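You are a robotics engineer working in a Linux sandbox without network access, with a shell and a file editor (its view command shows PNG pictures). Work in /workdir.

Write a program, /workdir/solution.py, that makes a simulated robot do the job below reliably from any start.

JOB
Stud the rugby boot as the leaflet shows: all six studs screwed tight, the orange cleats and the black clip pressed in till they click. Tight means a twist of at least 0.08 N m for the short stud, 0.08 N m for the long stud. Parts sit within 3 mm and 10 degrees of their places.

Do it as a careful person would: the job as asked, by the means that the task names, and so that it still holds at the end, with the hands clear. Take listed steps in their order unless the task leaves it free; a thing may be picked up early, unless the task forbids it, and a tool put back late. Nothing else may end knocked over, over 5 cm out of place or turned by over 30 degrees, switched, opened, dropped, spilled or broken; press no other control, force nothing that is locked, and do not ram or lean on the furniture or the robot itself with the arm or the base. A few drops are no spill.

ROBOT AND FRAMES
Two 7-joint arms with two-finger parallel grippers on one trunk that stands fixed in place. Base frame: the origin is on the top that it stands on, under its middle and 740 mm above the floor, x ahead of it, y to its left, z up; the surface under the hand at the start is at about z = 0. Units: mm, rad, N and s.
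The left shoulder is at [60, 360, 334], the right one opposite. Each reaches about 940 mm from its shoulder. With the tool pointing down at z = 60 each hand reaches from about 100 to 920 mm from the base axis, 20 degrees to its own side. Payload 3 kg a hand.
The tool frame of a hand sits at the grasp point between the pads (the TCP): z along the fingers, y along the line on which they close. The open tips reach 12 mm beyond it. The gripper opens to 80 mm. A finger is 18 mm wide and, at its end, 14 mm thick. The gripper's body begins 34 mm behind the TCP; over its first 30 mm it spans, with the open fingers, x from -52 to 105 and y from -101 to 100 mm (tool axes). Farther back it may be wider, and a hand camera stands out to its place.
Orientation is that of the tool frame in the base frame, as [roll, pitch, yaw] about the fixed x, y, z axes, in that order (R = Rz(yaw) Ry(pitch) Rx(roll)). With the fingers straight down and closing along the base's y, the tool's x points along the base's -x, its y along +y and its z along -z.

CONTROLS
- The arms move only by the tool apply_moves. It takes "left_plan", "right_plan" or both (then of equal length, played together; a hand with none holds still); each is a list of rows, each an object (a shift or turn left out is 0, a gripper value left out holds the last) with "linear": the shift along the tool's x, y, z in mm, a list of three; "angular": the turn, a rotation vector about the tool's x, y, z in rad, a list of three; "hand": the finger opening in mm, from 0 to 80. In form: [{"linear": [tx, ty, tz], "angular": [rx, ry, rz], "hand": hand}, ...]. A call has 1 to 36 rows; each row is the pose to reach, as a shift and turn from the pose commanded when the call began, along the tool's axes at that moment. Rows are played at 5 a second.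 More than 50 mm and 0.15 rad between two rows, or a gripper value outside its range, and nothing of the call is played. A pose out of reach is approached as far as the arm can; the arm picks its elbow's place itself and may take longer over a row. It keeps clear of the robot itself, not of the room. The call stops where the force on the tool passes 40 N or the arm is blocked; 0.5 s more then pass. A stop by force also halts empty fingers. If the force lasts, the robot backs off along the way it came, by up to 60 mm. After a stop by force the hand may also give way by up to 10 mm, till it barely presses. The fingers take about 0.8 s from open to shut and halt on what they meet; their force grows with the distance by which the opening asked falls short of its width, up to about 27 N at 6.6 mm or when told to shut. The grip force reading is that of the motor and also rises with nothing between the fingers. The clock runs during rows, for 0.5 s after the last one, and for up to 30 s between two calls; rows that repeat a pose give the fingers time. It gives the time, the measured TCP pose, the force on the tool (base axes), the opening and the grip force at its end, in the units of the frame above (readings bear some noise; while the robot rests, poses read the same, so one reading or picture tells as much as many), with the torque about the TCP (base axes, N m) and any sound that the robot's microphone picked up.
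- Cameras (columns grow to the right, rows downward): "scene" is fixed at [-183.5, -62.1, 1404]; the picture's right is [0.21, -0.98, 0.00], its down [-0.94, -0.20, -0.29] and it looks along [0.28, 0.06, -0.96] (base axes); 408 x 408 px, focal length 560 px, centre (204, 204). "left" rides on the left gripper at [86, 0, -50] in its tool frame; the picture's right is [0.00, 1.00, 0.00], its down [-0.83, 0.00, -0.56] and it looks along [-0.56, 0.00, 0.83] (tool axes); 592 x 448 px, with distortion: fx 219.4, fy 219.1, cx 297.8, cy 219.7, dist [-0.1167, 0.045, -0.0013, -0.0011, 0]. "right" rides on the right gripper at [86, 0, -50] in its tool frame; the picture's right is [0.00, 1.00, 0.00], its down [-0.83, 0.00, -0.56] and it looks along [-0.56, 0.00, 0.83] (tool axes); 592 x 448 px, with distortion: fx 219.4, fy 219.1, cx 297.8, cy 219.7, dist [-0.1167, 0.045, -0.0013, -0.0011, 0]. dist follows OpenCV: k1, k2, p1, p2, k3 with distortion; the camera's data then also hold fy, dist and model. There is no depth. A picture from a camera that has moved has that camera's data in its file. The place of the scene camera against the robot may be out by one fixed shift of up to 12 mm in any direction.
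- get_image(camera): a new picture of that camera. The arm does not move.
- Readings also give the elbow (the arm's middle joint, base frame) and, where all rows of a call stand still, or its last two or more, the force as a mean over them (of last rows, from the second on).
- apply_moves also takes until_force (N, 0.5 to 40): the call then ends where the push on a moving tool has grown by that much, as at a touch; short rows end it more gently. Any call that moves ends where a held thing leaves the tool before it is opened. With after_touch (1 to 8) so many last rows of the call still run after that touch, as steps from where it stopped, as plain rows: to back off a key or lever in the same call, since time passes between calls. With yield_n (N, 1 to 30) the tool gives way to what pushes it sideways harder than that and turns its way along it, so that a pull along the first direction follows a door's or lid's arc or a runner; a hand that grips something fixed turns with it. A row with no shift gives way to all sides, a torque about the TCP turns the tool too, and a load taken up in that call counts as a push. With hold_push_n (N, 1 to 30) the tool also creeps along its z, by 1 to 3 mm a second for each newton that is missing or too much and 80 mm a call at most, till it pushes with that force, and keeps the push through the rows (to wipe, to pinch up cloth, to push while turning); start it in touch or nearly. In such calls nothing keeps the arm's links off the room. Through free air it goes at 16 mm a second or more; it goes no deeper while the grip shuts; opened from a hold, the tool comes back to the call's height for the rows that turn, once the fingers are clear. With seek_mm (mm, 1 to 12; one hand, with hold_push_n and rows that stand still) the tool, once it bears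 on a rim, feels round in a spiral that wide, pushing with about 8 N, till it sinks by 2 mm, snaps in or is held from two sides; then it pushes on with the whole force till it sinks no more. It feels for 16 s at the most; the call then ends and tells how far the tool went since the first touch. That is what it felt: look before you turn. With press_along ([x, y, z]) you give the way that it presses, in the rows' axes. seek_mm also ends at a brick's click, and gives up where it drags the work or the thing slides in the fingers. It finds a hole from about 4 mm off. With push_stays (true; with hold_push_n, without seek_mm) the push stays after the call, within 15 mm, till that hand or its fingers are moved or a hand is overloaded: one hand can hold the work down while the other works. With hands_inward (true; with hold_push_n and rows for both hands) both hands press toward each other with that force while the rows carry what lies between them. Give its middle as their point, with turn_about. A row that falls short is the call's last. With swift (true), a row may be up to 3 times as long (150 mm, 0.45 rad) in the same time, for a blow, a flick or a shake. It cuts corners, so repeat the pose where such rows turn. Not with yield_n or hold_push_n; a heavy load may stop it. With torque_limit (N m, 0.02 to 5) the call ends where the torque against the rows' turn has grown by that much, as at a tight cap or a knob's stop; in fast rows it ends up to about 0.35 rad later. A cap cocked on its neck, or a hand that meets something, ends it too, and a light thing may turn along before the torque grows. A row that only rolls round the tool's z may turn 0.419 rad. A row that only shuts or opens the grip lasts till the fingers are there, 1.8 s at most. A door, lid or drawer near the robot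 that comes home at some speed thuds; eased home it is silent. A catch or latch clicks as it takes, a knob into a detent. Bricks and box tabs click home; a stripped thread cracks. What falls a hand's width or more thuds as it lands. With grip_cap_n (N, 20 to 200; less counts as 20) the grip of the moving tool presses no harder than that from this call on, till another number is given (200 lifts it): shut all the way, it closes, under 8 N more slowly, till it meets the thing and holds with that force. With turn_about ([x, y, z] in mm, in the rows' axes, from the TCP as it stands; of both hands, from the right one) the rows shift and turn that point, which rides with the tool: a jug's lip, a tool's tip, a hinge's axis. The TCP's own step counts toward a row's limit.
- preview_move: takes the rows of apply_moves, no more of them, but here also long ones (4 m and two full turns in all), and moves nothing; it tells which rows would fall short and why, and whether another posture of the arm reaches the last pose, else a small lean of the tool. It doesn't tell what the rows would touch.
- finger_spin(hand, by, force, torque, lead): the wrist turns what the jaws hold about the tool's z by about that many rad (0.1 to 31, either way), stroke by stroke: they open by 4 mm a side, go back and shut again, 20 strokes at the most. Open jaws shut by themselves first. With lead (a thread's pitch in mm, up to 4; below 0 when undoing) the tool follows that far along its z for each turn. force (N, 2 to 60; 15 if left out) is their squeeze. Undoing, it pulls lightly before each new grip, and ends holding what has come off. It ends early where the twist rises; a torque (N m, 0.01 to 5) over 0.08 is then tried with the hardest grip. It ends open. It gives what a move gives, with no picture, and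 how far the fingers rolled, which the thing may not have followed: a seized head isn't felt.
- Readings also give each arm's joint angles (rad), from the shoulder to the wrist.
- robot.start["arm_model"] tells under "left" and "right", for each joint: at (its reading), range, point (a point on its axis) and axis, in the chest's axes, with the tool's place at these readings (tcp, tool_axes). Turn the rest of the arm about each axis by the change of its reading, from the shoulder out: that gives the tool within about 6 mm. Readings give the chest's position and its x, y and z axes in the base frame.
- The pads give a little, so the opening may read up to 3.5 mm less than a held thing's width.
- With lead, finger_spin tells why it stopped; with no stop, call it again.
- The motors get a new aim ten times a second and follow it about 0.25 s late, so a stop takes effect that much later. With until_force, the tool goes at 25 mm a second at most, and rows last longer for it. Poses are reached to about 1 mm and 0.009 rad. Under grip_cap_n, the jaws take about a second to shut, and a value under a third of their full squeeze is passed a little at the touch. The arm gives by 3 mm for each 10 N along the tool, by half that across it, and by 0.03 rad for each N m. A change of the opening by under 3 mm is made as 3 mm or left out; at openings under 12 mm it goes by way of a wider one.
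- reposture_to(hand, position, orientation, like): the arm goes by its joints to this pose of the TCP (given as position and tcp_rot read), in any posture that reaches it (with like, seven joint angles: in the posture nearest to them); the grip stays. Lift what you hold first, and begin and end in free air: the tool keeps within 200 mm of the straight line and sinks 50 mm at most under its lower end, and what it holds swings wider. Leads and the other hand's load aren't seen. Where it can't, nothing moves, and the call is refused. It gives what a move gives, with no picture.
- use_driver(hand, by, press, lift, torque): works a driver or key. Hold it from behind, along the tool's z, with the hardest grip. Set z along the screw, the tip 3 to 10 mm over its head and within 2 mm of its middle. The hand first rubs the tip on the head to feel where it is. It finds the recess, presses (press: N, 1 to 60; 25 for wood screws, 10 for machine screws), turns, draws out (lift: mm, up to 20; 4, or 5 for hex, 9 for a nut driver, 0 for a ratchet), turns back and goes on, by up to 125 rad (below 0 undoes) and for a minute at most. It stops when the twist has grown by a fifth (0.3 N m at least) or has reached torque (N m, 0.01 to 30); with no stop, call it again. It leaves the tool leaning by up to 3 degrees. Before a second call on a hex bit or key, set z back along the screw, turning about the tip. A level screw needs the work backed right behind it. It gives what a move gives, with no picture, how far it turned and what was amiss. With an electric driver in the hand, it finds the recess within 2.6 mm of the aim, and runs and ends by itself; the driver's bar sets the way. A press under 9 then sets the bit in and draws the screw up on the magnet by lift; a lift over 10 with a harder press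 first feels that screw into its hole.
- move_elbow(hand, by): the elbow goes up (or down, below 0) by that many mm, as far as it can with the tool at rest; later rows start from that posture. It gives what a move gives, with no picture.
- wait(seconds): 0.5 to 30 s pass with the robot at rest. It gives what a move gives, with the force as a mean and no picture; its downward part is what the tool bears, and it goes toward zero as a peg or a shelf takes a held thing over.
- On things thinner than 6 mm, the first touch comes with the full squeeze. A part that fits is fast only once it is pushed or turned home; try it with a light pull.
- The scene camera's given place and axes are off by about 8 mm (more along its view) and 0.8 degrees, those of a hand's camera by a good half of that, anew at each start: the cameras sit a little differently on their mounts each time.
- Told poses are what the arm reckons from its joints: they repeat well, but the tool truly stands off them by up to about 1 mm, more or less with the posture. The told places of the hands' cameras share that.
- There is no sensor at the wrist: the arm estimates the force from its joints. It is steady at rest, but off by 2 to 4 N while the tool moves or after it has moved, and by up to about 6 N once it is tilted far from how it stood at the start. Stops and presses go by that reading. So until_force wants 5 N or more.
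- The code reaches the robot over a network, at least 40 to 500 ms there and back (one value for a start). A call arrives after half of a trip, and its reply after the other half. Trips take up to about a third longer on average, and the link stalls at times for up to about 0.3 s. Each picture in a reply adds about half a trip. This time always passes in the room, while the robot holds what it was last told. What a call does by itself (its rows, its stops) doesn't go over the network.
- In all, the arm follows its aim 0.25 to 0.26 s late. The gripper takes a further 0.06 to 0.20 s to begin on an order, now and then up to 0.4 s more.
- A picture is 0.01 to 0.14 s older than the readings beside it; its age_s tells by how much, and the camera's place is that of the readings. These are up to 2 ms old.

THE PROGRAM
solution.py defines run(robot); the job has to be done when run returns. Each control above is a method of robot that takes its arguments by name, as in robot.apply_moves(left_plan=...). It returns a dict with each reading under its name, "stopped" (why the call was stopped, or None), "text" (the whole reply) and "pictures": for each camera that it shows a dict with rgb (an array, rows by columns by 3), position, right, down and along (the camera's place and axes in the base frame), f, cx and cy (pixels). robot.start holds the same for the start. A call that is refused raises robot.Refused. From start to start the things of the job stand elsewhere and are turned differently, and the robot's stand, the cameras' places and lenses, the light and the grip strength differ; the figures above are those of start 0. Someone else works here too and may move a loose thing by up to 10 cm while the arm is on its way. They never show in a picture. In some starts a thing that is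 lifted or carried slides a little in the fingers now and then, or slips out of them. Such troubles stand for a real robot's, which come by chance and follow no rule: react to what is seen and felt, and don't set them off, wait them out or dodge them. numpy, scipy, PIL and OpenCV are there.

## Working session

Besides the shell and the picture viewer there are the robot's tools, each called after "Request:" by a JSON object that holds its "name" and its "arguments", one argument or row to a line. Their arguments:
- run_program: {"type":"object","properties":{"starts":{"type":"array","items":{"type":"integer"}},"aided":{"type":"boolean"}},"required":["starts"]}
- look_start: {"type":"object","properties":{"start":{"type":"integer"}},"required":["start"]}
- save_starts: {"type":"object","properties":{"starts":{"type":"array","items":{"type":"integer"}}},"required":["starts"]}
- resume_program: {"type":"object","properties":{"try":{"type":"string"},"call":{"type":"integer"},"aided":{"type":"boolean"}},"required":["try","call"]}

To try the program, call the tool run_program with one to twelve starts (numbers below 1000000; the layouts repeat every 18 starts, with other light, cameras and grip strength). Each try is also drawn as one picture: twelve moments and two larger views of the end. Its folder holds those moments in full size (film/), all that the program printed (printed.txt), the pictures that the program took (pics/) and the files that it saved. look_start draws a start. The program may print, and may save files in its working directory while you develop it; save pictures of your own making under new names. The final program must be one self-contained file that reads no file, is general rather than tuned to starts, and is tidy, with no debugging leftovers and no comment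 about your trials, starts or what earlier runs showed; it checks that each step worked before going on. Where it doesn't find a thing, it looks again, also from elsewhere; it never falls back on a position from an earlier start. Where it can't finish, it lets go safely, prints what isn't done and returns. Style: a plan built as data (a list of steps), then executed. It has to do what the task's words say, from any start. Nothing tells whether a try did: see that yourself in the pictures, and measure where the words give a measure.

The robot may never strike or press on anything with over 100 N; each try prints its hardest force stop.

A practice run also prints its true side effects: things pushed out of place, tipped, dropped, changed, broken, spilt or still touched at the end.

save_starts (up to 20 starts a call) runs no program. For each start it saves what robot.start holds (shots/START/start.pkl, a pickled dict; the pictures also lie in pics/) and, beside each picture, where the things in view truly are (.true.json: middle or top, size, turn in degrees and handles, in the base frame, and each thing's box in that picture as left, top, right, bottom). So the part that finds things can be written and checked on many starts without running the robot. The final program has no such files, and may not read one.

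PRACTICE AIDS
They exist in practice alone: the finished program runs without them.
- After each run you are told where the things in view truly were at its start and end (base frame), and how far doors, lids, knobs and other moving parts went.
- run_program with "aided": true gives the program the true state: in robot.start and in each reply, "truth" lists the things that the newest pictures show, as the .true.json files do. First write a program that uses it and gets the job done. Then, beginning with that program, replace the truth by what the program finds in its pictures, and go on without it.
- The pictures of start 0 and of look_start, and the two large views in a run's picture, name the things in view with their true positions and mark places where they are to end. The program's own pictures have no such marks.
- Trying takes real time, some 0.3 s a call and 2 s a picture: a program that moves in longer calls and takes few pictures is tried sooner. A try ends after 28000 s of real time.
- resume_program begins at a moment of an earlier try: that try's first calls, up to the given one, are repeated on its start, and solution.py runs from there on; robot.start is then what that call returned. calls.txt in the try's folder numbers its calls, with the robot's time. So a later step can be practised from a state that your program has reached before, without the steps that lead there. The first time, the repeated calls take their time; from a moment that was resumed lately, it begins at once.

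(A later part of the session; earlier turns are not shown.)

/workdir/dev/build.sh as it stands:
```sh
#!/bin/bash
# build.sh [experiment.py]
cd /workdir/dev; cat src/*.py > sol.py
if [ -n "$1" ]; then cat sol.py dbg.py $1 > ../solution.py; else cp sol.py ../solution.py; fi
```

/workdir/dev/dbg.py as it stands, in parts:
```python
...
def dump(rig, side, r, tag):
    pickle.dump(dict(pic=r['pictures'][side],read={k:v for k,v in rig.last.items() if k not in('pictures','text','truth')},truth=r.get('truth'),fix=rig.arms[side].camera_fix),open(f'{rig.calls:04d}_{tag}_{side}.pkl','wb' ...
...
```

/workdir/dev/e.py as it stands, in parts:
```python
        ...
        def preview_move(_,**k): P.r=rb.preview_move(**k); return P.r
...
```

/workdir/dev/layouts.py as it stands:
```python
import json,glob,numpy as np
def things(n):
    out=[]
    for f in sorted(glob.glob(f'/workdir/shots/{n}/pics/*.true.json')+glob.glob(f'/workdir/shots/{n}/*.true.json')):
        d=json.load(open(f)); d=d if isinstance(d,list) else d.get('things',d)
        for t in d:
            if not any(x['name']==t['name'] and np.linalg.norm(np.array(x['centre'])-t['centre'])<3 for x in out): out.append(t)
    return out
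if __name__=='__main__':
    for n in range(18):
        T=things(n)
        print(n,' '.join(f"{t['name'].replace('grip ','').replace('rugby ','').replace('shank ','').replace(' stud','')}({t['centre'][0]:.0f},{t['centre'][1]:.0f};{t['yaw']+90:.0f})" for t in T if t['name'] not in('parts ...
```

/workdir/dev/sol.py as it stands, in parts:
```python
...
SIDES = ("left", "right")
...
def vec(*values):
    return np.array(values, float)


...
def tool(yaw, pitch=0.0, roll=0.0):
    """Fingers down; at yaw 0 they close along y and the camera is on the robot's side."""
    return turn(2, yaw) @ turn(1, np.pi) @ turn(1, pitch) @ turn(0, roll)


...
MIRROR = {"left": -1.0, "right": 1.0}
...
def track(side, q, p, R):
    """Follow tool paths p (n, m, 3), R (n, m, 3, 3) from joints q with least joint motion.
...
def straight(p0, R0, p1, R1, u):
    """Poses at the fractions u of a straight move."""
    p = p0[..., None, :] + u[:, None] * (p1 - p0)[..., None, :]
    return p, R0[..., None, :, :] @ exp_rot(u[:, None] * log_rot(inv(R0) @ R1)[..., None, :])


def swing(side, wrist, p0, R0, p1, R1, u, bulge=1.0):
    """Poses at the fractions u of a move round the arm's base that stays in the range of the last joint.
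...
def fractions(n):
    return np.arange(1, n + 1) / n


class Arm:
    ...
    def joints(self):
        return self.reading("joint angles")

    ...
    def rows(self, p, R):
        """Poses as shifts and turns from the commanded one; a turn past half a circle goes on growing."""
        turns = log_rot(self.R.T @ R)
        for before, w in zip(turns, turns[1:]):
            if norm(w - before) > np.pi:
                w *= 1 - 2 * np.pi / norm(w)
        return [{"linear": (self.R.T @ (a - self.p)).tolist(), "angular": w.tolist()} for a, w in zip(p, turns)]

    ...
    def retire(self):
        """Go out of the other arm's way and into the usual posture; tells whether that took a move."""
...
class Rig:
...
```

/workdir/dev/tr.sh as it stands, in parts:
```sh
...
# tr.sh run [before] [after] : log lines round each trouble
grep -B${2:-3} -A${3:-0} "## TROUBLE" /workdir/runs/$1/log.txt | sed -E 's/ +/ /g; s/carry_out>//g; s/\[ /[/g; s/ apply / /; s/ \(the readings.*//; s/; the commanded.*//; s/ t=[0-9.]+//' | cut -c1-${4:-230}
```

```bash
cd /workdir/dev; sed -n 760,853p ../runs/035_start69/log.txt | sed -E 's/ +/ /g; s/carry_out>//g; s/\[ /[/g; s/ apply / /' | cut -c1-330
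```

```text
## STEP press in cleat 1
852 inspect>go>grip>line left p=[210.5 -114.6 195.1] gap=80.0 F=[2.2 -0.7 0.4] t=1833.2 [0.4 0.09 0.86 2.39 -0.11 0.7 -0.31] 
854 fetch>inspect>go>reach left p=[201.7 -198.7 147.2] gap=80.0 F=[1.5 -1.1 -0.6] t=1835.6 [0.73 0.42 0.6 2.11 -0.36 0.72 0.78] 
855 fetch>inspect>look>line left p=[201.8 -198.6 147.2] gap=80.0 F=[1.4 -1.2 -0.7] t=1836.5 [0.73 0.42 0.6 2.11 -0.36 0.71 0.78] 
## match 1 cleat lying [141.7 -137.4] y18 f0 s2.57 l0.54 true lying d[0.7 0.6] dy-2
857 relocate>go>grip>line left p=[201.8 -198.6 147.1] gap=38.0 F=[1.3 -1.3 -0.7] t=1841.5 [0.73 0.42 0.6 2.11 -0.36 0.71 0.78] 
## preview 858 left [141.03 -138.08 16.82] left hand would fall short: row 2, 3, 4, 8, 9, 10, 11, 12, 13 (row 2: the arm would meet the other arm; short by 8.0 mm and 0.0 rad; another posture of the arm reaches the last pose)
## preview 859 left [141.03 -138.08 16.82] left hand would fall short: row 2, 3, 7, 8, 9, 10, 11, 12 (row 2: the arm would meet the other arm; short by 11.0 mm and 0.0 rad; another posture of the arm reaches the last pose)
## preview 860 left [141.03 -138.08 16.82] left hand would fall short: row 4, 5, 6, 7, 8, 9, 10, 11, 12, 13, 14 (row 4: the arm would meet the other arm; short by 4.0 mm and 0.052 rad; another posture of the arm reaches the last pose)
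862 relocate>go>retire>reach left p=[458.6 422.4 322.1] gap=38.0 F=[2.6 -1.8 -0.5] t=1847.3 [-0.17 -0.43 0.02 2.54 0.01 1.03 -0.65] 
863 relocate>go>retire>reach left p=[429.4 475.2 340.1] gap=38.0 F=[1.7 -1.7 -0.2] t=1848.4 [-0.23 -0.51 -0.07 2.55 -0.03 1.09 -0.72] 
## preview 864 left [141.03 -138.08 16.82] left hand would fall short: row 20, 21, 22, 23, 24, 25, 26, 27 (row 20: the arm would meet the other arm; short by 7.0 mm and 0.017 rad; another posture of the arm reaches the last pose)
## preview 865 left [141.03 -138.08 16.82] left hand would fall short: row 20, 21, 22, 23, 24, 25, 26 (row 20: the arm would meet the other arm; short by 7.0 mm and 0.017 rad; another posture of the arm reaches the last pose)
## preview 866 left [141.03 -138.08 16.82] left hand would fall short: row 21, 22, 23, 24, 25, 26, 27, 28 (row 21: the arm would meet the other arm; short by 20.0 mm and 0.035 rad; another posture of the arm reaches the last pose)
868 free_up>relocate>go>reach left p=[178.2 -123.7 206.3] gap=38.0 F=[2.8 -0.8 -1.1] t=1856.2 [0.73 0.03 0.62 2.41 -0.23 0.67 -1.67] 
869 free_up>relocate>go>reach left p=[139. -136.7 55.1] gap=38.0 F=[2.8 0.4 0.8] t=1858.1 [0.93 0.46 0.43 2.34 -0.8 0.44 -1.28] 
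870 pick>confirm>look>line left p=[139.1 -136.4 55.2] gap=38.0 F=[2.6 0.5 1. ] t=1860.0 [0.93 0.46 0.43 2.34 -0.8 0.44 -1.28] 
## match 1 cleat lying [140.9 -138.2] y22 f0 s2.41 l2.41 true lying d[-0.1 -0.2] dy2
872 free_up>relocate>pick>line left p=[137.6 -137.4 35.6] gap=38.0 F=[1.9 -0.5 0.3] t=1861.7 [0.96 0.51 0.39 2.32 -0.86 0.42 -1.23] 
873 relocate>pick>settle>line left p=[137.5 -137.4 19.1] gap=38.0 F=[3.1 -1.6 -0.2] t=1863.0 [0.99 0.56 0.36 2.29 -0.91 0.4 -1.19] 
874 free_up>relocate>pick>line left p=[137.7 -137.3 16. ] gap=38.0 F=[2.4 -1.5 -0.5] t=1864.1 [0.99 0.56 0.35 2.29 -0.91 0.39 -1.19] 
875 relocate>pick>grip>line left p=[137.7 -137.3 15.9] gap=23.5 F=[2.4 -1.4 -0.5] t=1865.4 [0.99 0.56 0.35 2.29 -0.91 0.39 -1.19] 
876 free_up>relocate>pick>line left p=[137.6 -137.7 55.8] gap=23.5 F=[3.2 -1.3 -0.5] t=1866.9 [0.92 0.46 0.44 2.34 -0.8 0.45 -1.28] 
## preview 877 left [377.77 -200.48 16.61] left hand would fall short: row 4, 5, 6, 7, 8, 9, 10, 11, 12, 13, 14, 15, 16, 17, 18, 19, 20, 21, 22, 23, 24, 25, 26, 27, 28 (row 4: the arm would meet the other arm; short by 6.0 mm and 0.0 rad; another posture of the arm reaches the last pose)
## preview 878 left [377.77 -200.48 16.61] left hand would fall short: row 5, 6, 7, 8, 9, 10, 11, 12, 13, 14, 15, 16, 17, 18, 19, 20, 21, 22, 23, 24, 25, 26, 27, 28, 29 (row 5: the arm would meet the other arm; short by 7.0 mm and 0.0 rad; another posture of the arm reaches the last pose)
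## preview 879 left [377.77 -200.48 16.61] left hand would fall short: row 5, 6, 7, 8, 9, 10, 11, 12, 13, 14, 15, 16, 17, 18, 19, 20, 21, 22, 23, 24, 25, 26, 27, 28, 29 (row 5: the arm would meet the other arm; short by 7.0 mm and 0.0 rad; another posture of the arm reaches the last pose)
## preview 880 left [430.29 474.54 339.99] left hand would fall short: row 5 (row 5: the arm would meet the other arm; short by 7.0 mm and 0.0 rad; another posture of the arm reaches the last pose)
## preview 881 left [430.29 474.54 339.99] left hand would fall short: row 4 (row 4: the arm would meet the other arm; short by 6.0 mm and 0.0 rad; another posture of the arm reaches the last pose)
## preview 882 left [430.29 474.54 339.99] left hand would fall short: row 5 (row 5: the arm would meet the other arm; short by 8.0 mm and 0.0 rad; another posture of the arm reaches the last pose)
## preview 883 left [137.61 -137.42 215.94] left hand would fall short: row 5, 6 (row 5: the arm would meet the other arm; short by 7.0 mm and 0.0 rad; no clear posture reaches the last pose from here; it does with the tool turned by [-0.209, -0.14, -0.017] rad about the base axes)
## preview 884 left [137.61 -137.42 215.94] left hand would fall short: row 4, 5 (row 4: the arm would meet the other arm; short by 6.0 mm and 0.0 rad; no clear posture reaches the last pose from here; it does with the tool turned by [-0.209, -0.14, -0.017] rad about the base axes)
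## preview 885 left [137.61 -137.42 215.94] left hand would fall short: row 4 (row 4: the arm would meet the other arm; short by 21.0 mm and 0.0 rad; no clear posture reaches the last pose from here; it does with the tool turned by [-0.209, -0.14, -0.017] rad about the base axes)
887 go>retire><genexpr>>reach left p=[137.8 -137.1 115.4] gap=23.2 F=[2.2 -1.5 -1.1] t=1873.2 [0.81 0.3 0.58 2.39 -0.61 0.53 -1.44] 
888 repos free_up>relocate>go>retire left p=[541.2 103.6 768.1] gap=0.0 F=[3.4 -3.4 -1.2] t=1876.5 [0.45 -0.44 0.04 2.09 0.05 0.05 -1.58] ['heard: thud', 'stopped (left hand): the held thing left the tool; the commanded pose is now the measured one']
889 repos free_up>relocate>go>retire left p=[-98.1 737.9 985. ] gap=0.0 F=[2.4 -4.3 -1.7] t=1881.2 [-1.41 -0.63 -0.36 1.73 2.22 0.57 -2.07] 
890 repos free_up>relocate>go>retire left p=[411.6 556.8 832.1] gap=0.0 F=[2.1 -0.5 -1.5] t=1884.6 [-0.15 -0.84 -0.22 2.17 0.37 0.33 -1.25] 
891 repos free_up>relocate>go>retire left p=[429.7 474.1 339.4] gap=0.0 F=[3.3 -0.9 0.8] t=1886.5 [-0.29 -0.5 -0.01 2.55 -0.01 1.09 -0.74] 
893 free_up>relocate>go>reach left p=[340.7 -172.6 207.4] gap=0.0 F=[1.4 0.3 -1. ] t=1891.5 [0.53 0.42 0.59 1.9 -0.19 1.01 0.68] 
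894 free_up>relocate>go>reach left p=[378.3 -200. 57.9] gap=0.0 F=[1.2 -1.8 0.6] t=1893.4 [0.62 0.8 0.47 1.71 -0.37 0.85 0.73] 
## TROUBLE the left hand is empty
895 inspect>go>grip>line left p=[378.4 -199.6 57.7] gap=79.8 F=[1.1 -1.7 0.6] t=1895.3 [0.62 0.8 0.47 1.71 -0.37 0.85 0.73] 
897 fetch>inspect>go>reach left p=[175.7 -160.7 147. ] gap=79.8 F=[1.6 -0.8 2.2] t=1898.1 [0.59 0.34 0.75 2.27 -0.39 0.66 0.45] 
898 fetch>inspect>look>line left p=[175.7 -160.7 146.9] gap=79.8 F=[1.9 -0.8 2.1] t=1899.0 [0.59 0.34 0.75 2.27 -0.39 0.66 0.45] 
## match 1 cleat lying [143.6 -81.6] y72 f0 s2.53 l0.39 true lying d[0.6 0.4] dy1
900 relocate>go>grip>line left p=[175.7 -160.7 146.9] gap=36.6 F=[1.7 -0.8 2.1] t=1907.4 [0.59 0.34 0.75 2.27 -0.39 0.66 0.45] 
## preview 901 left [140.17 -81.58 15.4 ] left hand would fall short: row 3, 4, 5, 6, 7, 8, 9, 10, 11, 12, 13, 14, 15, 16, 17 (row 3: the arm would meet the other arm; short by 8.0 mm and 0.0 rad; another posture of the arm reaches the last pose)
## preview 902 left [140.17 -81.58 15.4 ] left hand would fall short: row 3, 4, 5, 6, 7, 8, 9, 10, 11, 12, 13, 14, 15, 16, 17 (row 3: the arm would meet the other arm; short by 8.0 mm and 0.0 rad; another posture of the arm reaches the last pose)
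## preview 903 left [140.17 -81.58 15.4 ] left hand would fall short: row 4, 5, 6, 7, 8, 9, 10, 11, 12, 13, 14, 15, 16, 17 (row 4: the arm would meet the other arm; short by 24.0 mm and 0.0 rad; another posture of the arm reaches the last pose)
905 relocate>go>retire>reach left p=[445.2 447.4 332. ] gap=36.6 F=[2.3 -2.1 -0.3] t=1915.1 [-0.3 -0.47 0.07 2.55 0.04 1.06 -0.74] 
906 relocate>go>retire>reach left p=[430.4 474.9 340.9] gap=36.6 F=[1.9 -1.9 0.3] t=1916.0 [-0.36 -0.5 0.05 2.55 0.03 1.09 -0.78] 
## preview 907 left [140.17 -81.58 15.4 ] left hand would fall short: row 21 (row 21: the arm would meet the other arm; short by 9.0 mm and 0.0 rad; another posture of the arm reaches the last pose)
## preview 908 left [140.17 -81.58 15.4 ] left hand would fall short: row 21 (row 21: the arm would meet the other arm; short by 13.0 mm and 0.0 rad; another posture of the arm reaches the last pose)
909 relocate>go>grip>line left p=[431.1 475. 340.9] gap=67.4 F=[1.6 -1.6 0.6] t=1918.2 [-0.36 -0.5 0.05 2.55 0.03 1.09 -0.78] 
910 relocate>go>grip>line right p=[430.5 -474.3 339.8] gap=68.8 F=[1.6 0.8 0.1] t=1920.2 [-0.28 -0.5 -0.02 2.55 -0.01 1.09 -0.74] 
911 relocate>go>grip>line right p=[430.5 -474.3 339.7] gap=65.8 F=[1.6 0.5 -0.1] t=1921.9 [-0.28 -0.5 -0.02 2.55 -0.01 1.09 -0.74] 
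913 free_up>relocate>go>reach right p=[109.8 -80.6 79.9] gap=65.8 F=[1.7 0.4 1.1] t=1927.3 [0.3 -0.15 1.21 2.98 -0.29 0.36 -0.78] 
914 free_up>relocate>go>reach right p=[116.1 -84.6 55. ] gap=65.8 F=[0.3 0. 1.5] t=1928.7 [-0.4 -0.19 1.91 2.98 -0.27 0.24 -0.79] 
915 pick>confirm>look>line right p=[116. -84.7 55.1] gap=65.8 F=[0.4 0. 1.2] t=1929.9 [-0.4 -0.19 1.91 2.98 -0.27 0.24 -0.79] 
## match 1 cleat lying [142.4 -80.8] y70 f0 s2.74 l2.74 true lying d[-0.6 1.2] dy-1
917 free_up>relocate>pick>line right p=[121. -88.2 36.9] gap=65.8 F=[1.9 -0.2 0.9] t=1931.5 [-0.67 -0.27 2.2 2.97 -0.17 0.15 -0.86] 
918 relocate>pick>settle>line right p=[125.6 -91. 20.7] gap=65.8 F=[1.5 0.2 0.9] t=1932.9 [-0.84 -0.33 2.38 2.96 -0.13 0.08 -0.89] 
919 relocate>pick>settle>line right p=[125.8 -92.3 19.3] gap=65.8 F=[2.1 0.3 -0.2] t=1933.9 [-0.87 -0.33 2.4 2.96 -0.13 0.09 -0.89] 
920 relocate>pick>settle>line right p=[125.4 -92. 19.3] gap=65.8 F=[1.8 1. 0.7] t=1934.8 [-0.85 -0.34 2.38 2.96 -0.13 0.08 -0.88] 
921 relocate>pick>settle>line right p=[127.1 -91.4 20.1] gap=65.8 F=[2.7 0.7 1.2] t=1935.7 [-0.87 -0.33 2.39 2.96 -0.13 0.09 -0.89] 
922 free_up>relocate>pick>line right p=[127.7 -92.4 17.1] gap=65.8 F=[1.8 0.1 0.7] t=1937.0 [-0.9 -0.34 2.42 2.96 -0.12 0.08 -0.89] 
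923 relocate>pick>grip>line right p=[127.4 -92.2 18.1] gap=17.0 F=[1. -0.7 5.2] t=1938.5 [-0.89 -0.34 2.41 2.96 -0.12 0.08 -0.89] 
924 free_up>relocate>pick>line right p=[115.8 -84.3 54.5] gap=3.9 F=[2.5 0.8 0.2] t=1940.0 [-0.41 -0.19 1.93 2.98 -0.26 0.24 -0.79] 
926 go>retire><genexpr>>reach right p=[116.2 -84.3 114.8] gap=3.9 F=[1.4 -0.3 -0.9] t=1954.6 [0.67 -0.35 0.95 3.01 0.09 0.49 -1.08] 
927 repos free_up>relocate>go>retire right p=[143.3 57.4 375.2] gap=3.9 F=[4.2 -1.7 1.4] t=1956.8 [0.81 -0.83 0.68 2.9 -0.07 0.17 -0.84] 
## TROUBLE reposture_to was refused: it found no way there; nothing moved
929 let_go>go>reach right p=[374.2 176.3 266.8] gap=3.9 F=[2. -0.9 1.1] t=1962.1 [0.21 0.44 0.93 1.85 -0.4 1.05 1.29] 
930 let_go>go>reach right p=[372.9 175.7 52.7] gap=3.9 F=[0.1 0.1 1.4] t=1964.2 [0.41 0.8 0.66 1.88 -0.72 0.72 1.49] 
931 let_go>set_down>line right p=[373.8 175.7 28. ] gap=3.9 F=[-0.4 -1.1 8. ] t=1965.1 [0.44 0.84 0.62 1.86 -0.74 0.69 1.5 ] 
932 let_go>set_down>line right p=[373.8 176. 28. ] gap=3.9 F=[0.4 -0.2 2.8] t=1966.3 [0.44 0.84 0.61 1.86 -0.74 0.69 1.5 ] ['stopped in row 3 (right hand): the force on the tool changed by as much as was asked; the commanded ']
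933 let_go>set_down>grip>line right p=[374. 175.1 27.8] gap=16.8 F=[0.4 0.1 1.2] t=1967.4 [0.44 0.84 0.61 1.86 -0.74 0.69 1.5 ] 
934 let_go>set_down>line right p=[374.2 175. 54.5] gap=16.8 F=[1.2 -0.3 0.6] t=1968.5 [0.41 0.79 0.65 1.89 -0.7 0.72 1.48] 
935 sweep>look_from>grip>line right p=[374.3 175. 54.2] gap=79.8 F=[1.1 -0.4 0.6] t=1970.0 [0.41 0.79 0.65 1.89 -0.7 0.72 1.48] 
937 survey>sweep>look_from>reach right p=[494.4 -200.1 304.2] gap=79.8 F=[1.5 -0.4 0.9] t=1973.4 [-0.6 -0.19 0.9 2.24 0.21 1.22 0.18] 
938 sweep>look_from>look>line right p=[494.3 -200.3 303.7] gap=79.8 F=[1.8 -0.8 0.8] t=1974.3 [-0.6 -0.18 0.9 2.24 0.21 1.22 0.18] 
941 survey>sweep>look_from>reach right p=[265.5 -195.6 287.4] gap=79.8 F=[1.5 0.1 1.3] t=1976.7 [-0.24 -0.79 0.69 2.7 0.55 1.6 0.05] 
942 sweep>look_from>look>line right p=[265.8 -195.8 287.3] gap=79.8 F=[1. -0.4 1.2] t=1977.6 [-0.24 -0.78 0.69 2.7 0.55 1.6 0.05] 
945 survey>sweep>look_from>reach right p=[386.1 -410.9 287.8] gap=79.8 F=[-1. -1. 1.3] t=1980.4 [-0.67 -0.38 0.52 2.5 0.09 1.42 -0.26] 
946 sweep>look_from>look>line right p=[386.1 -410.5 287.8] gap=79.8 F=[-0.9 -0.7 1.4] t=1981.3 [-0.67 -0.38 0.52 2.5 0.09 1.42 -0.26] 
949 sweep>use>retire>reach right p=[431.5 -475.1 340. ] gap=79.8 F=[1.2 0.9 0.9] t=1983.6 [-0.6 -0.52 0.28 2.55 0.15 1.1 -0.88] 
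950 sweep>look_from>grip>line left p=[431.1 475. 340.7] gap=80.0 F=[2.1 -1.5 0.2] t=1984.7 [-0.36 -0.5 0.05 2.55 0.03 1.09 -0.78] 
952 survey>sweep>look_from>reach left p=[494.5 201.2 305.1] gap=80.0 F=[2.4 -1.3 -0.1] t=1987.8 [-0.16 -0.13 0.47 2.25 0.13 1.2 0.24] 
953 sweep>look_from>look>line left p=[494.6 200.5 305.3] gap=80.0 F=[2.5 -0.9 0. ] t=1989.4 [-0.16 -0.13 0.47 2.24 0.13 1.2 0.25] 
956 survey>sweep>look_from>reach left p=[266.3 195.3 288.1] gap=80.0 F=[2.1 -1.8 0.1] t=1991.9 [0.03 -0.68 0.45 2.72 0.43 1.5 0.21] 
957 sweep>look_from>look>line left p=[266.6 195.3 288.1] gap=80.0 F=[2.3 -1.7 -0.1] t=1993.0 [0.03 -0.67 0.45 2.71 0.42 1.5 0.21] 
960 survey>sweep>look_from>reach left p=[387. 411.3 288.2] gap=80.0 F=[1.8 -2.6 -0.9] t=1995.7 [-0.29 -0.33 0.16 2.5 -0.01 1.42 -0.15] 
961 sweep>look_from>look>line left p=[386.7 410.7 288.1] gap=80.0 F=[1.9 -2.6 -0.8] t=1996.6 [-0.29 -0.34 0.16 2.5 -0.01 1.42 -0.15] 
## leaflet score 2.7041139602661133
## survey [453.62 0.66 0. ] [('cleat', array([361., 173.])), ('cleat', array([323., -156.])), ('cleat', array([313., -357.])), ('clip', array([354., 29.]))]
964 fetch>inspect>go>reach left p=[448.5 174.3 88. ] gap=80.0 F=[1.3 -0.1 0.4] t=2009.4 [-0.01 0.2 0.41 2.62 -0.23 0.35 0.61] 
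```

```bash
cd /workdir/dev; echo ------; cat e_pv.py; echo -----; cat t_y.py; echo ----; cat t_sim.py; echo; cat offl.py; cat dbg.py
```

```text
------
import re
def run(robot):
    global PITCHES
    rig=resumed(robot); S=rig.scene
    for a in rig.arms.values(): a.opening=80.0
    part=[p for p in S.parts if p.kind=='cleat' and norm(p.xy-(314,225))<15][0]
    part.xy=vec(314.1,225.3); part.yaw=np.radians(-33); part.rest='lying'; part.floor=12
    S.parts=[part]; S.fitted=list(PLACES[:6]); things=S.things(part)
    PITCHES=np.r_[-0.66:-0.3:0.04, -0.28:1.2:0.05]
    slim=box(things[:, 3], things[:, 4] -3 * vec(1, 1, 0), things[:, :3])
    G=with_room(loose_grips(part),slim,1); G=G[np.argsort(G.cost)]; seen=[]; out=[]
    for side in SIDES: rig.arms[side].retire()
    for g in (G[i] for i in range(len(G))):
        if any(norm(log_rot(g.R.T@r.R))<0.06 and norm(g.p-r.p)<10 for r in seen): continue
        seen.append(g)
        for side in SIDES:
            arm=rig.arms[side]; arm.opening=g.opening; other=[6,8] if side=='right' else [7,9]
            for ps,Rs in islice(arm.routes(g.hover(),g.R,rig.obstacles(arm,part)),2):
                ps=np.array([*ps,(g.hover()+g.p)/2,g.p]); Rs=np.array([*Rs,g.R,g.R])
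                keep=np.unique(np.linspace(0,len(ps)-1,36).round().astype(int)); ps,Rs=ps[keep],Rs[keep]
                t=robot.preview_move(**{f'{side}_plan':arm.rows(ps,Rs)})['text']
                q,room=track(side,arm.joints(),ps[None],Rs[None]); q=q[0]
                out.append(dict(side=side,g=vars(g),ps=ps,Rs=Rs,q=q,text=t))
                m=re.search(r'\(row (\d+): (.*)',t); k=int(m[1])-1 if m else None
                hb=box_gaps(placed(HAND_BODY,ps,Rs),TRUNK[other],200).min(-1); lb=box_gaps(link_boxes(side,q),TRUNK[other],200).min(-1)
                print(side,g.p.round(),'pitch %.2f head %.0f cost %.0f'%(np.arcsin(g.R[2,0]),np.degrees(heading(g.R[:,0])),g.cost),'n',len(ps),
                      ('FAIL %d hb %s lb %s %s'%(k+1,hb[k-1:k+1].round(),lb[k-1:k+1].round(),m[2][:45]) if m else 'ok hb %.0f lb %.0f'%(hb.min(),lb.min())),file=open('pv.txt','a'))
            arm.opening=80.0
        if len(seen)>30: break
    pickle.dump(out,open('pv.pkl','wb'))
-----
exec(open('/workdir/dev/offl.py').read())
def scene_of(f):
    d=pickle.load(open('/workdir/runs/'+f,'rb')); s=d['scene']
    return Scene(**{**s,'parts':[Part(**p) for p in s['parts']],'fitted':[PLACES[k] for k in s['fitted']]})
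----
exec(open('/workdir/dev/offl.py').read())
from multiprocessing import Pool
class A:
    def __init__(s,side): s.side=side; s.R=rest_pose(side)[1]; s.p=rest_pose(side)[0]
class SimRig:
    def __init__(s,S): s.scene=S; s.arms={k:A(k) for k in SIDES}; s.busy='left'; s.log=[]
    def favouring_the_busy_arm(s): return {k:1.0*(k!=s.busy) for k in SIDES}
    def go(s,options,**k):
        for side,pose in options: s.busy=side; return s.arms[side],pose
        return None,None
def inspect(rig,part,h): part.seen_by='left'
def pick(rig,arm,part,grip,final):
    rig.scene.parts.remove(part)
    if not final: rig.log.append('%s%.0f'%(arm.side[0],grip.cost))
    return True
def check_held(*a): pass
def set_down(arm,down): RIG.log[-1]+='>%.0f'%down.cost; RIG.pending=True
def hand_over(rig,arm,kind): return arm
def make_room(rig): rig.scene.leaflet=pushed(rig.n).leaflet; rig.scene.leaflet_slid=True; rig.log.append('PUSH')
def one(job):
    global RIG
    n,seed=job; rng=np.random.default_rng(seed*100+n); S=true_scene(n); rig=RIG=SimRig(S); rig.n=n; t0=time.time()
    rng.shuffle(S.parts)
    if seed:
        for part in rng.choice(S.parts,min(3,len(S.parts)),replace=False):
            for _ in range(50):
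                q=replace(part,xy=part.xy+rng.uniform(-70,70,2),yaw=rng.uniform(-np.pi,np.pi),floor=0.0)
                if box_gaps(q.box(),S.things(part))>8 and q.xy[0]>100: part.xy,part.yaw,part.floor=q.xy,q.yaw,0.0; break
    out=''
    for place in PLACES:
        if not any(p.kind==place.kind for p in S.parts): continue
        rig.log=[]; bad=''
        for k in range(2):
            try: fetch(rig,place); break
            except Trouble as t: bad+=f' TROUBLE({t})'
        S.fitted.append(place)
        out+=f" {place.kind[:3]}[{' '.join(rig.log)}]"+bad
    return f'L{n}/{seed} {time.time()-t0:.0f}s'+out
with Pool(2) as P:
    for s in P.imap(one,eval(sys.argv[1])): print(s[:420],flush=True)

# offline world from saved truth
import sys; sys.path.insert(0,'/workdir/dev')
exec(open('/workdir/dev/sol.py').read()); exec(open('/workdir/dev/dbg.py').read()); exec(open('/workdir/dev/truthrig.py').read())
from layouts import things as _things
BOOTS={1:(306,-100),4:(356,-50),13:(356,50)}
ODD={(12,'cleat holder'):dict(centre=[295,-150,8],yaw=-110),(17,'stud holder'):dict(centre=[345,215,8],yaw=-105)}
def layout(n):
    T=_things(n); names=[t['name'] for t in T]
    if 'rugby boot' not in names: T.append(dict(name='rugby boot',centre=[*BOOTS[n],79],size=[248,88,95],yaw=-90))
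    B=vec(*[t for t in T if t['name']=='rugby boot'][0]['centre'])
    for name,off,size,z in (('stud holder',(10,235),(84,132,16),8),('cleat holder',(10,-240),(92,132,16),8),('parts bin',(245,445),(150,235,125),63),('clipboard',(245,-445),(320,230,18),9)):
        if name not in names and (n,name) in ODD: T.append(dict(name=name,size=size,**ODD[n,name]))
        elif name not in names: T.append(dict(name=name,centre=[B[0]+off[0],B[1]+off[1],z],size=size,yaw=-90))
    return T
import glob
class FakeArm:
    def __init__(s,d,side): s.side=side; s.d=d; s.camera_fix=np.zeros(6)
    def measured(s): r=s.d['read']; return vec(*r[s.side+'_position']),Rotation.from_euler('xyz',r[s.side+'_tcp_rot']).as_matrix()
    def hand_boxes(s): return np.vstack([finger_boxes(s.d['read'][s.side+'_finger_gap']),HAND_BODY])
def load(f):
    d=pickle.load(open(f,'rb')); v=View(d['pic'],FakeArm(d,'left' if f.endswith('left.pkl') else 'right')); v.d=d; v.f=f
    if d.get('fix') is not None: v.correct(d['fix'])
    return v
def loads(pat): return [load(f) for f in sorted(glob.glob('/workdir/runs/'+pat))]
def save(ims,cols,name='/workdir/v.png'):
    H=max(i.shape[0] for i in ims);W=max(i.shape[1] for i in ims)
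    o=np.zeros(((len(ims)+cols-1)//cols*H,cols*W,3),np.uint8)
    for k,i in enumerate(ims):
        if i.ndim==2: i=np.dstack([i]*3)
        o[k//cols*H:k//cols*H+i.shape[0],k%cols*W:k%cols*W+i.shape[1]]=np.clip(i,0,255)
    cv2.imwrite(name,o[...,::-1])
def true_scene(n):
    T=layout(n); S=Scene(); B=[t for t in T if 'boot' in t['name']][0]['centre']; S.boot=vec(B[0],B[1],SOLE_Z,0,0,0); S.jig=S.boot.copy()
    S.parts=[true_part(t) for t in T if t['name'] in KIND]; true_fixtures(S,T)
    return S
def draw(v,boxes,s=3,col=(0,255,0),im=None):
    if im is None: im=np.ascontiguousarray(cv2.resize(v.rgb,None,fx=s,fy=s,interpolation=cv2.INTER_CUBIC).clip(0,255).astype(np.uint8))
    for b in boxes:
        for ax in range(3):
            for s1 in(-1,1):
                for s2 in(-1,1):
                    c=np.zeros((9,3)); c[:,ax]=np.linspace(-1,1,9); c[:,(ax+1)%3]=s1; c[:,(ax+2)%3]=s2
                    uv=v.project(b[3]+(c*b[4])@b[:3].T)
                    cv2.polylines(im,[((uv+.5)*s).astype(np.int32)],False,col,1)
    return im
def crop(v,im,pt,s,h):
    c=((v.project(pt)+.5)*s).astype(int); im=np.pad(im,((h,h),(h,h),(0,0))); return im[max(c[1],0):c[1]+2*h,max(c[0],0):c[0]+2*h]

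def pushed(n):
    S=true_scene(n); lf=[t for t in layout(n) if t['name']=='leaflet'][0]; rel=lf['centre'][0]-S.boot[0]; lf['centre'][0]+=min(296-rel,42); lf['yaw']=-90; S.leaflet=true_leaflet(lf); return S
def calibrated(pat,S):
    V=loads(pat); pose=S.boot
    for side in SIDES:
        W=[v for v in V if v.f.endswith(side+'.pkl')]; C=[v for v in W if 'calib' in v.f]
        for v in C: v.correct(np.zeros(6))
        sg=sum((sight_boot(v,pose,PLACES)[1] for v in C),[]); pose,fix,seen=fit_boot(sg,pose,np.zeros(6)); print(side,pose,fix,len(seen))
        for v in W: v.correct(fix)
    return V
import os
def run_views(folder):
    V=loads(folder+'/*.pkl'); fix={v.side:v.d['fix'] for v in V}
    for v in V: v.correct(fix[v.side]); v.tag=os.path.basename(v.f).split('_',1)[1].rsplit('_',1)[0]; v.n=int(os.path.basename(v.f)[:4]); v.T=v.d['truth'] or []
    return V
def loose(T): return [true_part(t) for t in T if t['name'] in KIND and t['centre'][2]<40]
def target(v,V=None):
    P=loose(v.T)
    if not P: return None
    if v.tag in('hover','confirm'): p,R=FakeArm(v.d,v.side).measured(); aim=p[:2]
    else: aim=v.p[:2]
    return min(P,key=lambda q:norm(q.xy-aim))
D=[18,19,20,23,24,25,26,30,31,32,33,35]

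# ---- development helpers
import pickle, time, json, traceback
np.set_printoptions(precision=2, suppress=True, linewidth=170)
def extra(r):
    return [l for l in r['text'].split('\n') if not l.startswith(('left_','right_','chest','time','left joints','right joints','stops so far'))]
def dump(rig, side, r, tag):
    pickle.dump(dict(pic=r['pictures'][side],read={k:v for k,v in rig.last.items() if k not in('pictures','text','truth')},truth=r.get('truth'),fix=rig.arms[side].camera_fix),open(f'{rig.calls:04d}_{tag}_{side}.pkl','wb'))
def st(a): return f"{a.side} p={a.measured()[0]} gap={a.gap()} F={a.reading('contact_force')} t={a.rig.last['time']}"
def tshow(r,names=('boot','stud','cleat','clip')):
    return ' | '.join(f"{t['name'][:7]} {t['centre']} y{t['yaw']} t{t['tilt']} {t['foot_top_z']}" for t in r['truth'] if t['name'].split()[-1] in names and t['centre'][2]>50)
KIND={'long stud':'long stud','short stud':'short stud','grip cleat':'cleat','shank clip':'clip'}
def true_part(t):
    kind=KIND[t['name']]; rest=min(SHAPES[kind].rests,key=lambda r:abs(SHAPES[kind].rests[r][0]-t['tilt']))
    z=t['foot_top_z'][0]; floor=0 if z<6 else 12 if z<14 else 16
    return Part(kind,rest,vec(*t['centre'][:2]),np.radians(t['yaw']+90),floor)
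def true_leaflet(t):
    R=turn(2,np.radians(t['yaw']+90)); return vec(*t['centre'])*vec(1,1,0)-R[:,0]*98,R
def true_fixtures(S,T,leaflet=True):
    for t in T:
        if t['name']=='leaflet' and leaflet: S.leaflet=true_leaflet(t)
        if t['name']=='parts bin': S.bins=[box(vec(*t['centre']),vec(*t['size'])/2+10,turn(2,np.radians(t['yaw'])))]
    S.flats=true_flats(T)
def true_flats(T):
    return [box(vec(*t['centre']),vec(*t['size'])/2,turn(2,np.radians(t['yaw']))) for t in T if 'holder' in t['name'] or t['name']=='clipboard']
```

```bash
cd /workdir/runs; for r in 035_*; do echo $r $(grep -c "## preview" $r/log.txt) repos $(grep -c " repos " $r/log.txt) $(grep "## preview" $r/log.txt | grep -o "row [0-9]*: [a-z' ]*" | sed 's/row [0-9]*: //' | sort | uniq -c | tr '\n' ';'); done; cat 03[235]_*/log.txt | grep "## preview" | grep -o "row [0-9]*: [a-z' 0-9]*" | sed 's/row [0-9]*: //' | sort | uniq -c; grep -h -B1 " repos " 035_*/log.txt | sed -E 's/ +/ /g; s/carry_out>//g; s/\[ /[/g; s/ apply / /' | cut -c1-230 | head -70
```

```text
035_start54 81 repos 12 81 the arm would meet the other arm;
035_start55 0 repos 13
035_start58 0 repos 22
035_start59 0 repos 21
035_start60 0 repos 31
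035_start61 6 repos 37 6 the arm would meet the other arm;
035_start62 33 repos 30 33 the arm would meet the other arm;
035_start63 24 repos 22 23 the arm would meet the other arm; 1 the arm would meet the robot's body;
035_start66 12 repos 32 12 the arm would meet the robot's body;
035_start68 0 repos 12
035_start69 27 repos 53 20 the arm would meet the other arm; 7 the arm would meet the robot's body;
035_start74 0 repos 23
      1 joint 3
    206 the arm would meet the other arm
     43 the arm would meet the robot's body
2 sweep>use>retire>reach right p=[429.8 -474.4 340.2] gap=80.0 F=[-0.7 0.8 0.1] t=2.6 [0.02 -0.52 -0.29 2.54 -0.16 1.11 -0.62] ['head pan, tilt: [-0.063, 1.201]']
3 repos find_boot>sweep>use>retire right p=[430.2 -474.3 339.9] gap=80.0 F=[-0.3 2.4 0.7] t=4.2 [-0.28 -0.5 -0.02 2.55 -0.01 1.09 -0.74] ['head pan, tilt: [-0.063, 1.201]']
--
17 sweep>use>retire>reach left p=[429.7 475.1 340.1] gap=80.0 F=[-0.3 0.8 0.1] t=16.5 [0.03 -0.52 -0.3 2.54 -0.16 1.11 -0.62] ['head pan, tilt: [-0.063, 1.201]']
18 repos find_boot>sweep>use>retire left p=[430. 474.3 340. ] gap=80.0 F=[-0.1 0.3 1.3] t=18.1 [-0.28 -0.5 -0.01 2.55 -0.01 1.09 -0.74] ['head pan, tilt: [-0.063, 1.201]']
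--
126 fetch>hand_over>retire>reach right p=[431.1 -474.5 338.9] gap=19.2 F=[-0.4 2.8 -1.7] t=183.0 [-2.48 0.77 2.3 2.52 -0.57 1.25 -0.27] ['head pan, tilt: [-0.063, 1.201]']
127 repos insert>fetch>hand_over>retire right p=[390.3 -432.9 154.3] gap=19.2 F=[1. 1.7 3.7] t=186.2 [-1.75 0.34 1.53 2.53 -0.38 1.2 -0.43] ['head pan, tilt: [-0.063, 1.201]']
128 repos insert>fetch>hand_over>retire right p=[387.3 -486.1 180.6] gap=19.2 F=[-1. 4.1 2.5] t=188.4 [-1. -0.08 0.74 2.54 -0.2 1.15 -0.58] ['head pan, tilt: [-0.063, 1.201]']
129 repos insert>fetch>hand_over>retire right p=[430. -474.5 340.6] gap=19.2 F=[-0.4 0.5 -0.4] t=190.5 [-0.28 -0.5 -0.01 2.55 -0.01 1.09 -0.74] ['head pan, tilt: [-0.063, 1.201]']
--
325 sweep>look_from>retire>reach left p=[429.5 474.9 340. ] gap=80.0 F=[-0.2 0.7 1.6] t=611.3 [0.53 -0.68 -0.73 2.52 -0.47 1.2 -0.35] ['head pan, tilt: [-0.063, 1.201]']
326 repos survey>sweep>look_from>retire left p=[425.5 474.4 359.9] gap=80.0 F=[1.5 1.9 -0.1] t=613.9 [0.13 -0.59 -0.38 2.53 -0.24 1.15 -0.55] ['head pan, tilt: [-0.063, 1.201]']
327 repos survey>sweep>look_from>retire left p=[430.7 474.3 339.9] gap=80.0 F=[-0.1 0.7 1.5] t=615.4 [-0.29 -0.5 -0.01 2.55 -0.01 1.09 -0.74] ['head pan, tilt: [-0.063, 1.201]']
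--
429 hand_over>retire>reach>line right p=[426.7 -475.6 339.1] gap=19.2 F=[-0.5 2.5 -1.2] t=747.4 [-0.75 -0.55 0.4 2.55 0.24 1.12 -0.95] ['head pan, tilt: [-0.063, 1.201]']
430 repos insert>fetch>hand_over>retire right p=[430.4 -474.7 339.5] gap=19.2 F=[-0.7 1.1 2. ] t=749.5 [-0.29 -0.5 -0.02 2.55 -0. 1.09 -0.74] ['head pan, tilt: [-0.063, 1.201]']
--
563 fetch>hand_over>retire>reach right p=[431.4 -474.6 341.4] gap=19.5 F=[-0.7 2.7 1.5] t=979.8 [-1.06 -0.65 0.68 2.53 0.43 1.18 -1.11] ['head pan, tilt: [-0.063, 1.201]']
564 repos insert>fetch>hand_over>retire right p=[430.3 -474.6 339.9] gap=19.5 F=[-0.7 3. 2.1] t=982.4 [-0.28 -0.5 -0.01 2.55 -0.01 1.09 -0.74] ['head pan, tilt: [-0.063, 1.201]']
--
678 fetch>hand_over>retire>reach right p=[429.7 -475.3 339. ] gap=19.2 F=[-1.5 2.5 -0.5] t=1236.1 [-2.49 0.77 2.31 2.52 -0.57 1.25 -0.27] ['head pan, tilt: [-0.063, 1.201]']
679 repos insert>fetch>hand_over>retire right p=[389.5 -433.2 154.3] gap=19.2 F=[-1.5 2.6 3.9] t=1238.8 [-1.76 0.34 1.54 2.53 -0.38 1.19 -0.43] ['head pan, tilt: [-0.063, 1.201]']
680 repos insert>fetch>hand_over>retire right p=[386.4 -485.6 179.9] gap=19.2 F=[-0.3 3.1 -0.1] t=1241.0 [-0.99 -0.07 0.73 2.54 -0.2 1.15 -0.59] ['head pan, tilt: [-0.063, 1.201]']
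681 repos insert>fetch>hand_over>retire right p=[430.4 -474.6 340.1] gap=19.2 F=[-1.7 0.7 -2.5] t=1243.0 [-0.29 -0.5 -0.01 2.55 -0.01 1.09 -0.74] ['head pan, tilt: [-0.063, 1.201]']
--
16 sweep>use>retire>reach left p=[430. 475.3 340.9] gap=80.0 F=[-1.5 0.3 0.3] t=13.6 [0.07 -0.53 -0.34 2.54 -0.19 1.11 -0.6 ] 
17 repos find_boot>sweep>use>retire left p=[429.9 474.7 340.1] gap=80.0 F=[-0.9 0.9 0.4] t=15.2 [-0.28 -0.5 -0.02 2.55 -0.01 1.09 -0.75] 
--
125 fetch>hand_over>retire>reach right p=[430.9 -474.3 340.8] gap=19.5 F=[1.6 1.3 0.3] t=192.5 [-0.93 -0.59 0.57 2.53 0.34 1.15 -1.03] 
126 repos insert>fetch>hand_over>retire right p=[430.4 -474.6 340.1] gap=19.5 F=[0. 0.6 0.2] t=195.0 [-0.28 -0.5 -0.01 2.55 -0.01 1.09 -0.74] 
--
329 go>use>retire>reach left p=[430. 474.2 340.1] gap=25.1 F=[0.5 0.3 -0.8] t=606.2 [-0.68 -0.53 0.35 2.54 0.19 1.11 -0.91] 
330 repos inspect>go>use>retire left p=[430.2 474.1 340. ] gap=25.1 F=[-0.1 -0.2 0.9] t=608.2 [-0.29 -0.5 -0.01 2.55 -0.01 1.1 -0.74] 
--
391 fetch>hand_over>retire>reach right p=[431.4 -475.1 338.8] gap=19.5 F=[2.4 0.9 -1.1] t=706.2 [-0.68 -0.53 0.35 2.55 0.2 1.1 -0.92] 
392 repos insert>fetch>hand_over>retire right p=[430.5 -474.5 339.8] gap=19.5 F=[2.3 0.2 -0.7] t=708.2 [-0.29 -0.5 -0.01 2.55 0. 1.09 -0.75] 
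--
974 go>use>retire>reach right p=[428.7 -475.7 339.4] gap=79.7 F=[1.8 1.4 -1.4] t=1815.4 [0.4 -0.63 -0.64 2.54 -0.39 1.16 -0.43] 
975 repos inspect>go>use>retire right p=[430.1 -474.3 340. ] gap=79.7 F=[1.9 0.8 0.3] t=1818.0 [-0.28 -0.5 -0.02 2.55 -0.01 1.09 -0.74] 
--
1038 fetch>hand_over>retire>reach right p=[430.9 -474.2 339.8] gap=28.5 F=[1.8 1.3 -2. ] t=1915.2 [-2.47 0.77 2.3 2.51 -0.57 1.26 -0.27] 
1039 repos insert>fetch>hand_over>retire right p=[389.6 -432.4 155. ] gap=28.5 F=[0.9 -0.2 0.4] t=1917.8 [-1.75 0.34 1.54 2.53 -0.38 1.2 -0.43] 
1040 repos insert>fetch>hand_over>retire right p=[387. -485.5 180.7] gap=28.5 F=[0.1 0. -1.2] t=1920.0 [-0.96 -0.07 0.7 2.53 -0.2 1.15 -0.59] 
1041 repos insert>fetch>hand_over>retire right p=[430.7 -474.2 340.2] gap=28.5 F=[0.6 0. -0.6] t=1922.0 [-0.29 -0.5 -0.01 2.55 -0.01 1.09 -0.74] 
--
1130 fetch>hand_over>retire>reach right p=[429.5 -475.3 338.2] gap=27.6 F=[0.7 1.7 -0.5] t=2040.7 [-1.05 -0.64 0.67 2.53 0.42 1.18 -1.1 ] 
1131 repos insert>fetch>hand_over>retire right p=[430.8 -474.6 339.9] gap=27.6 F=[0. 1.3 -0.2] t=2043.2 [-0.29 -0.5 -0.01 2.55 -0.01 1.09 -0.74] 
--
1312 sweep>use>retire>reach left p=[432.9 473.7 340.6] gap=80.0 F=[-0.6 2. 0.1] t=2295.6 [0.65 -0.75 -0.82 2.51 -0.56 1.25 -0.28] 
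1313 repos survey>sweep>use>retire left p=[423.9 474.3 368.3] gap=80.0 F=[-0.6 1.4 0.3] t=2297.7 [0.16 -0.62 -0.41 2.53 -0.27 1.17 -0.53] 
1314 repos survey>sweep>use>retire left p=[430.6 474.7 340. ] gap=80.0 F=[-0.5 2. -0.4] t=2299.3 [-0.28 -0.5 -0.02 2.55 -0.01 1.09 -0.75] 
--
1363 use>retire>reach>line right p=[428.6 -471.8 343.3] gap=65.7 F=[1.7 1.6 -0.7] t=2386.6 [-0.85 -0.59 0.5 2.54 0.3 1.14 -0.99] 
1364 repos inspect>go>use>retire right p=[430.1 -474.6 339.8] gap=65.7 F=[1.2 1.4 -0.3] t=2388.9 [-0.29 -0.5 -0.01 2.55 -0. 1.09 -0.74] 
--
1409 clear_hands>retire>reach left p=[429.6 474.2 340.5] gap=32.2 F=[-0.3 1.3 -0.6] t=2462.3 [-0.69 -0.54 0.35 2.55 0.2 1.11 -0.92] 
1410 repos clear_hands>retire left p=[430.6 475.2 340.1] gap=32.2 F=[0.5 1. 0.6] t=2464.4 [-0.29 -0.5 -0.01 2.55 -0. 1.09 -0.75] 
--
16 sweep>use>retire>reach left p=[429.8 474.6 339.9] gap=80.1 F=[0.3 -0.6 -1.2] t=13.5 [0.01 -0.52 -0.28 2.54 -0.15 1.11 -0.62] 
17 repos find_boot>sweep>use>retire left p=[429.8 474.7 339.9] gap=80.1 F=[0.6 -0.8 -1. ] t=15.1 [-0.28 -0.5 -0.02 2.55 -0.01 1.1 -0.74] 
--
340 fetch>hand_over>retire>reach left p=[430.7 474.8 339.5] gap=19.2 F=[0.4 -0.7 0.6] t=632.2 [-0.99 -0.62 0.62 2.54 0.38 1.16 -1.07] 
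341 repos insert>fetch>hand_over>retire left p=[430.4 474.8 339.6] gap=19.2 F=[-0.3 -0.5 -1.1] t=634.8 [-0.28 -0.5 -0.02 2.55 -0.01 1.09 -0.74] 
--
438 fetch>hand_over>retire>reach right p=[428.1 -475. 340.4] gap=19.5 F=[1.5 -0.1 0.5] t=881.6 [-1.13 -0.69 0.73 2.53 0.47 1.2 -1.15] 
439 repos insert>fetch>hand_over>retire right p=[425.2 -471.3 359.8] gap=19.5 F=[1.3 -1.9 0. ] t=883.7 [-0.68 -0.59 0.34 2.54 0.21 1.14 -0.93] 
440 repos insert>fetch>hand_over>retire right p=[430.3 -474.5 339.9] gap=19.5 F=[0.4 -0.6 1. ] t=885.2 [-0.28 -0.5 -0.01 2.55 -0.01 1.1 -0.74] 
--
514 use>retire><genexpr>>reach left p=[372. 276.6 218.4] gap=34.5 F=[0.9 -0.4 -0.8] t=1099.1 [-0.19 -0.72 0.59 3.03 0.87 0.63 -1.02] 
```

```bash
cd /workdir/dev; cat > e_pv2.py <<'P'
def run(robot):
    rig=Rig(robot); out=[]
    for a in rig.arms.values(): a.retire()
    rng=np.random.default_rng(int(abs(robot.start['right_position'][0])*1000)%9973+int(robot.start['pictures']['left']['rgb'].sum())%1000)
    while len(out)<260:
        side=SIDES[rng.integers(2)]; arm=rig.arms[side]; s=-MIRROR[side]
        z=rng.choice([16,16,56,120,200]); R=tool(rng.uniform(-np.pi,np.pi),rng.uniform(-0.6,0.9))
        if rng.random()<0.6: A=vec(rng.uniform(150,330),s*rng.uniform(-40,60),z); B=vec(rng.uniform(90,200),-s*300,z)
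        else: A=vec(330,s*rng.uniform(-100,100),z); B=vec(50,s*rng.uniform(-160,160),z)
        p1,R1=swing(side,arm.joints()[6],arm.p,arm.R,A,R,fractions(10))
        p2,R2=straight(A,R,B,R,fractions(26))
        ps,Rs=np.vstack([p1,p2]),np.vstack([R1,R2])
        q,room=track(side,arm.joints(),ps[None,:14],Rs[None,:14])
        if room[0]<0: continue
        try: t=robot.preview_move(**{f'{side}_plan':arm.rows(ps,Rs)})['text']
        except robot.Refused as e: t='refused '+str(e)
        out.append(dict(side=side,ps=ps,Rs=Rs,q0=arm.joints(),text=t))
    pickle.dump(out,open('pv.pkl','wb')); print(len(out),rig.robot.wait(seconds=0.5)['time'])
P
./build.sh e_pv2.py
```

```text
(no output)
```

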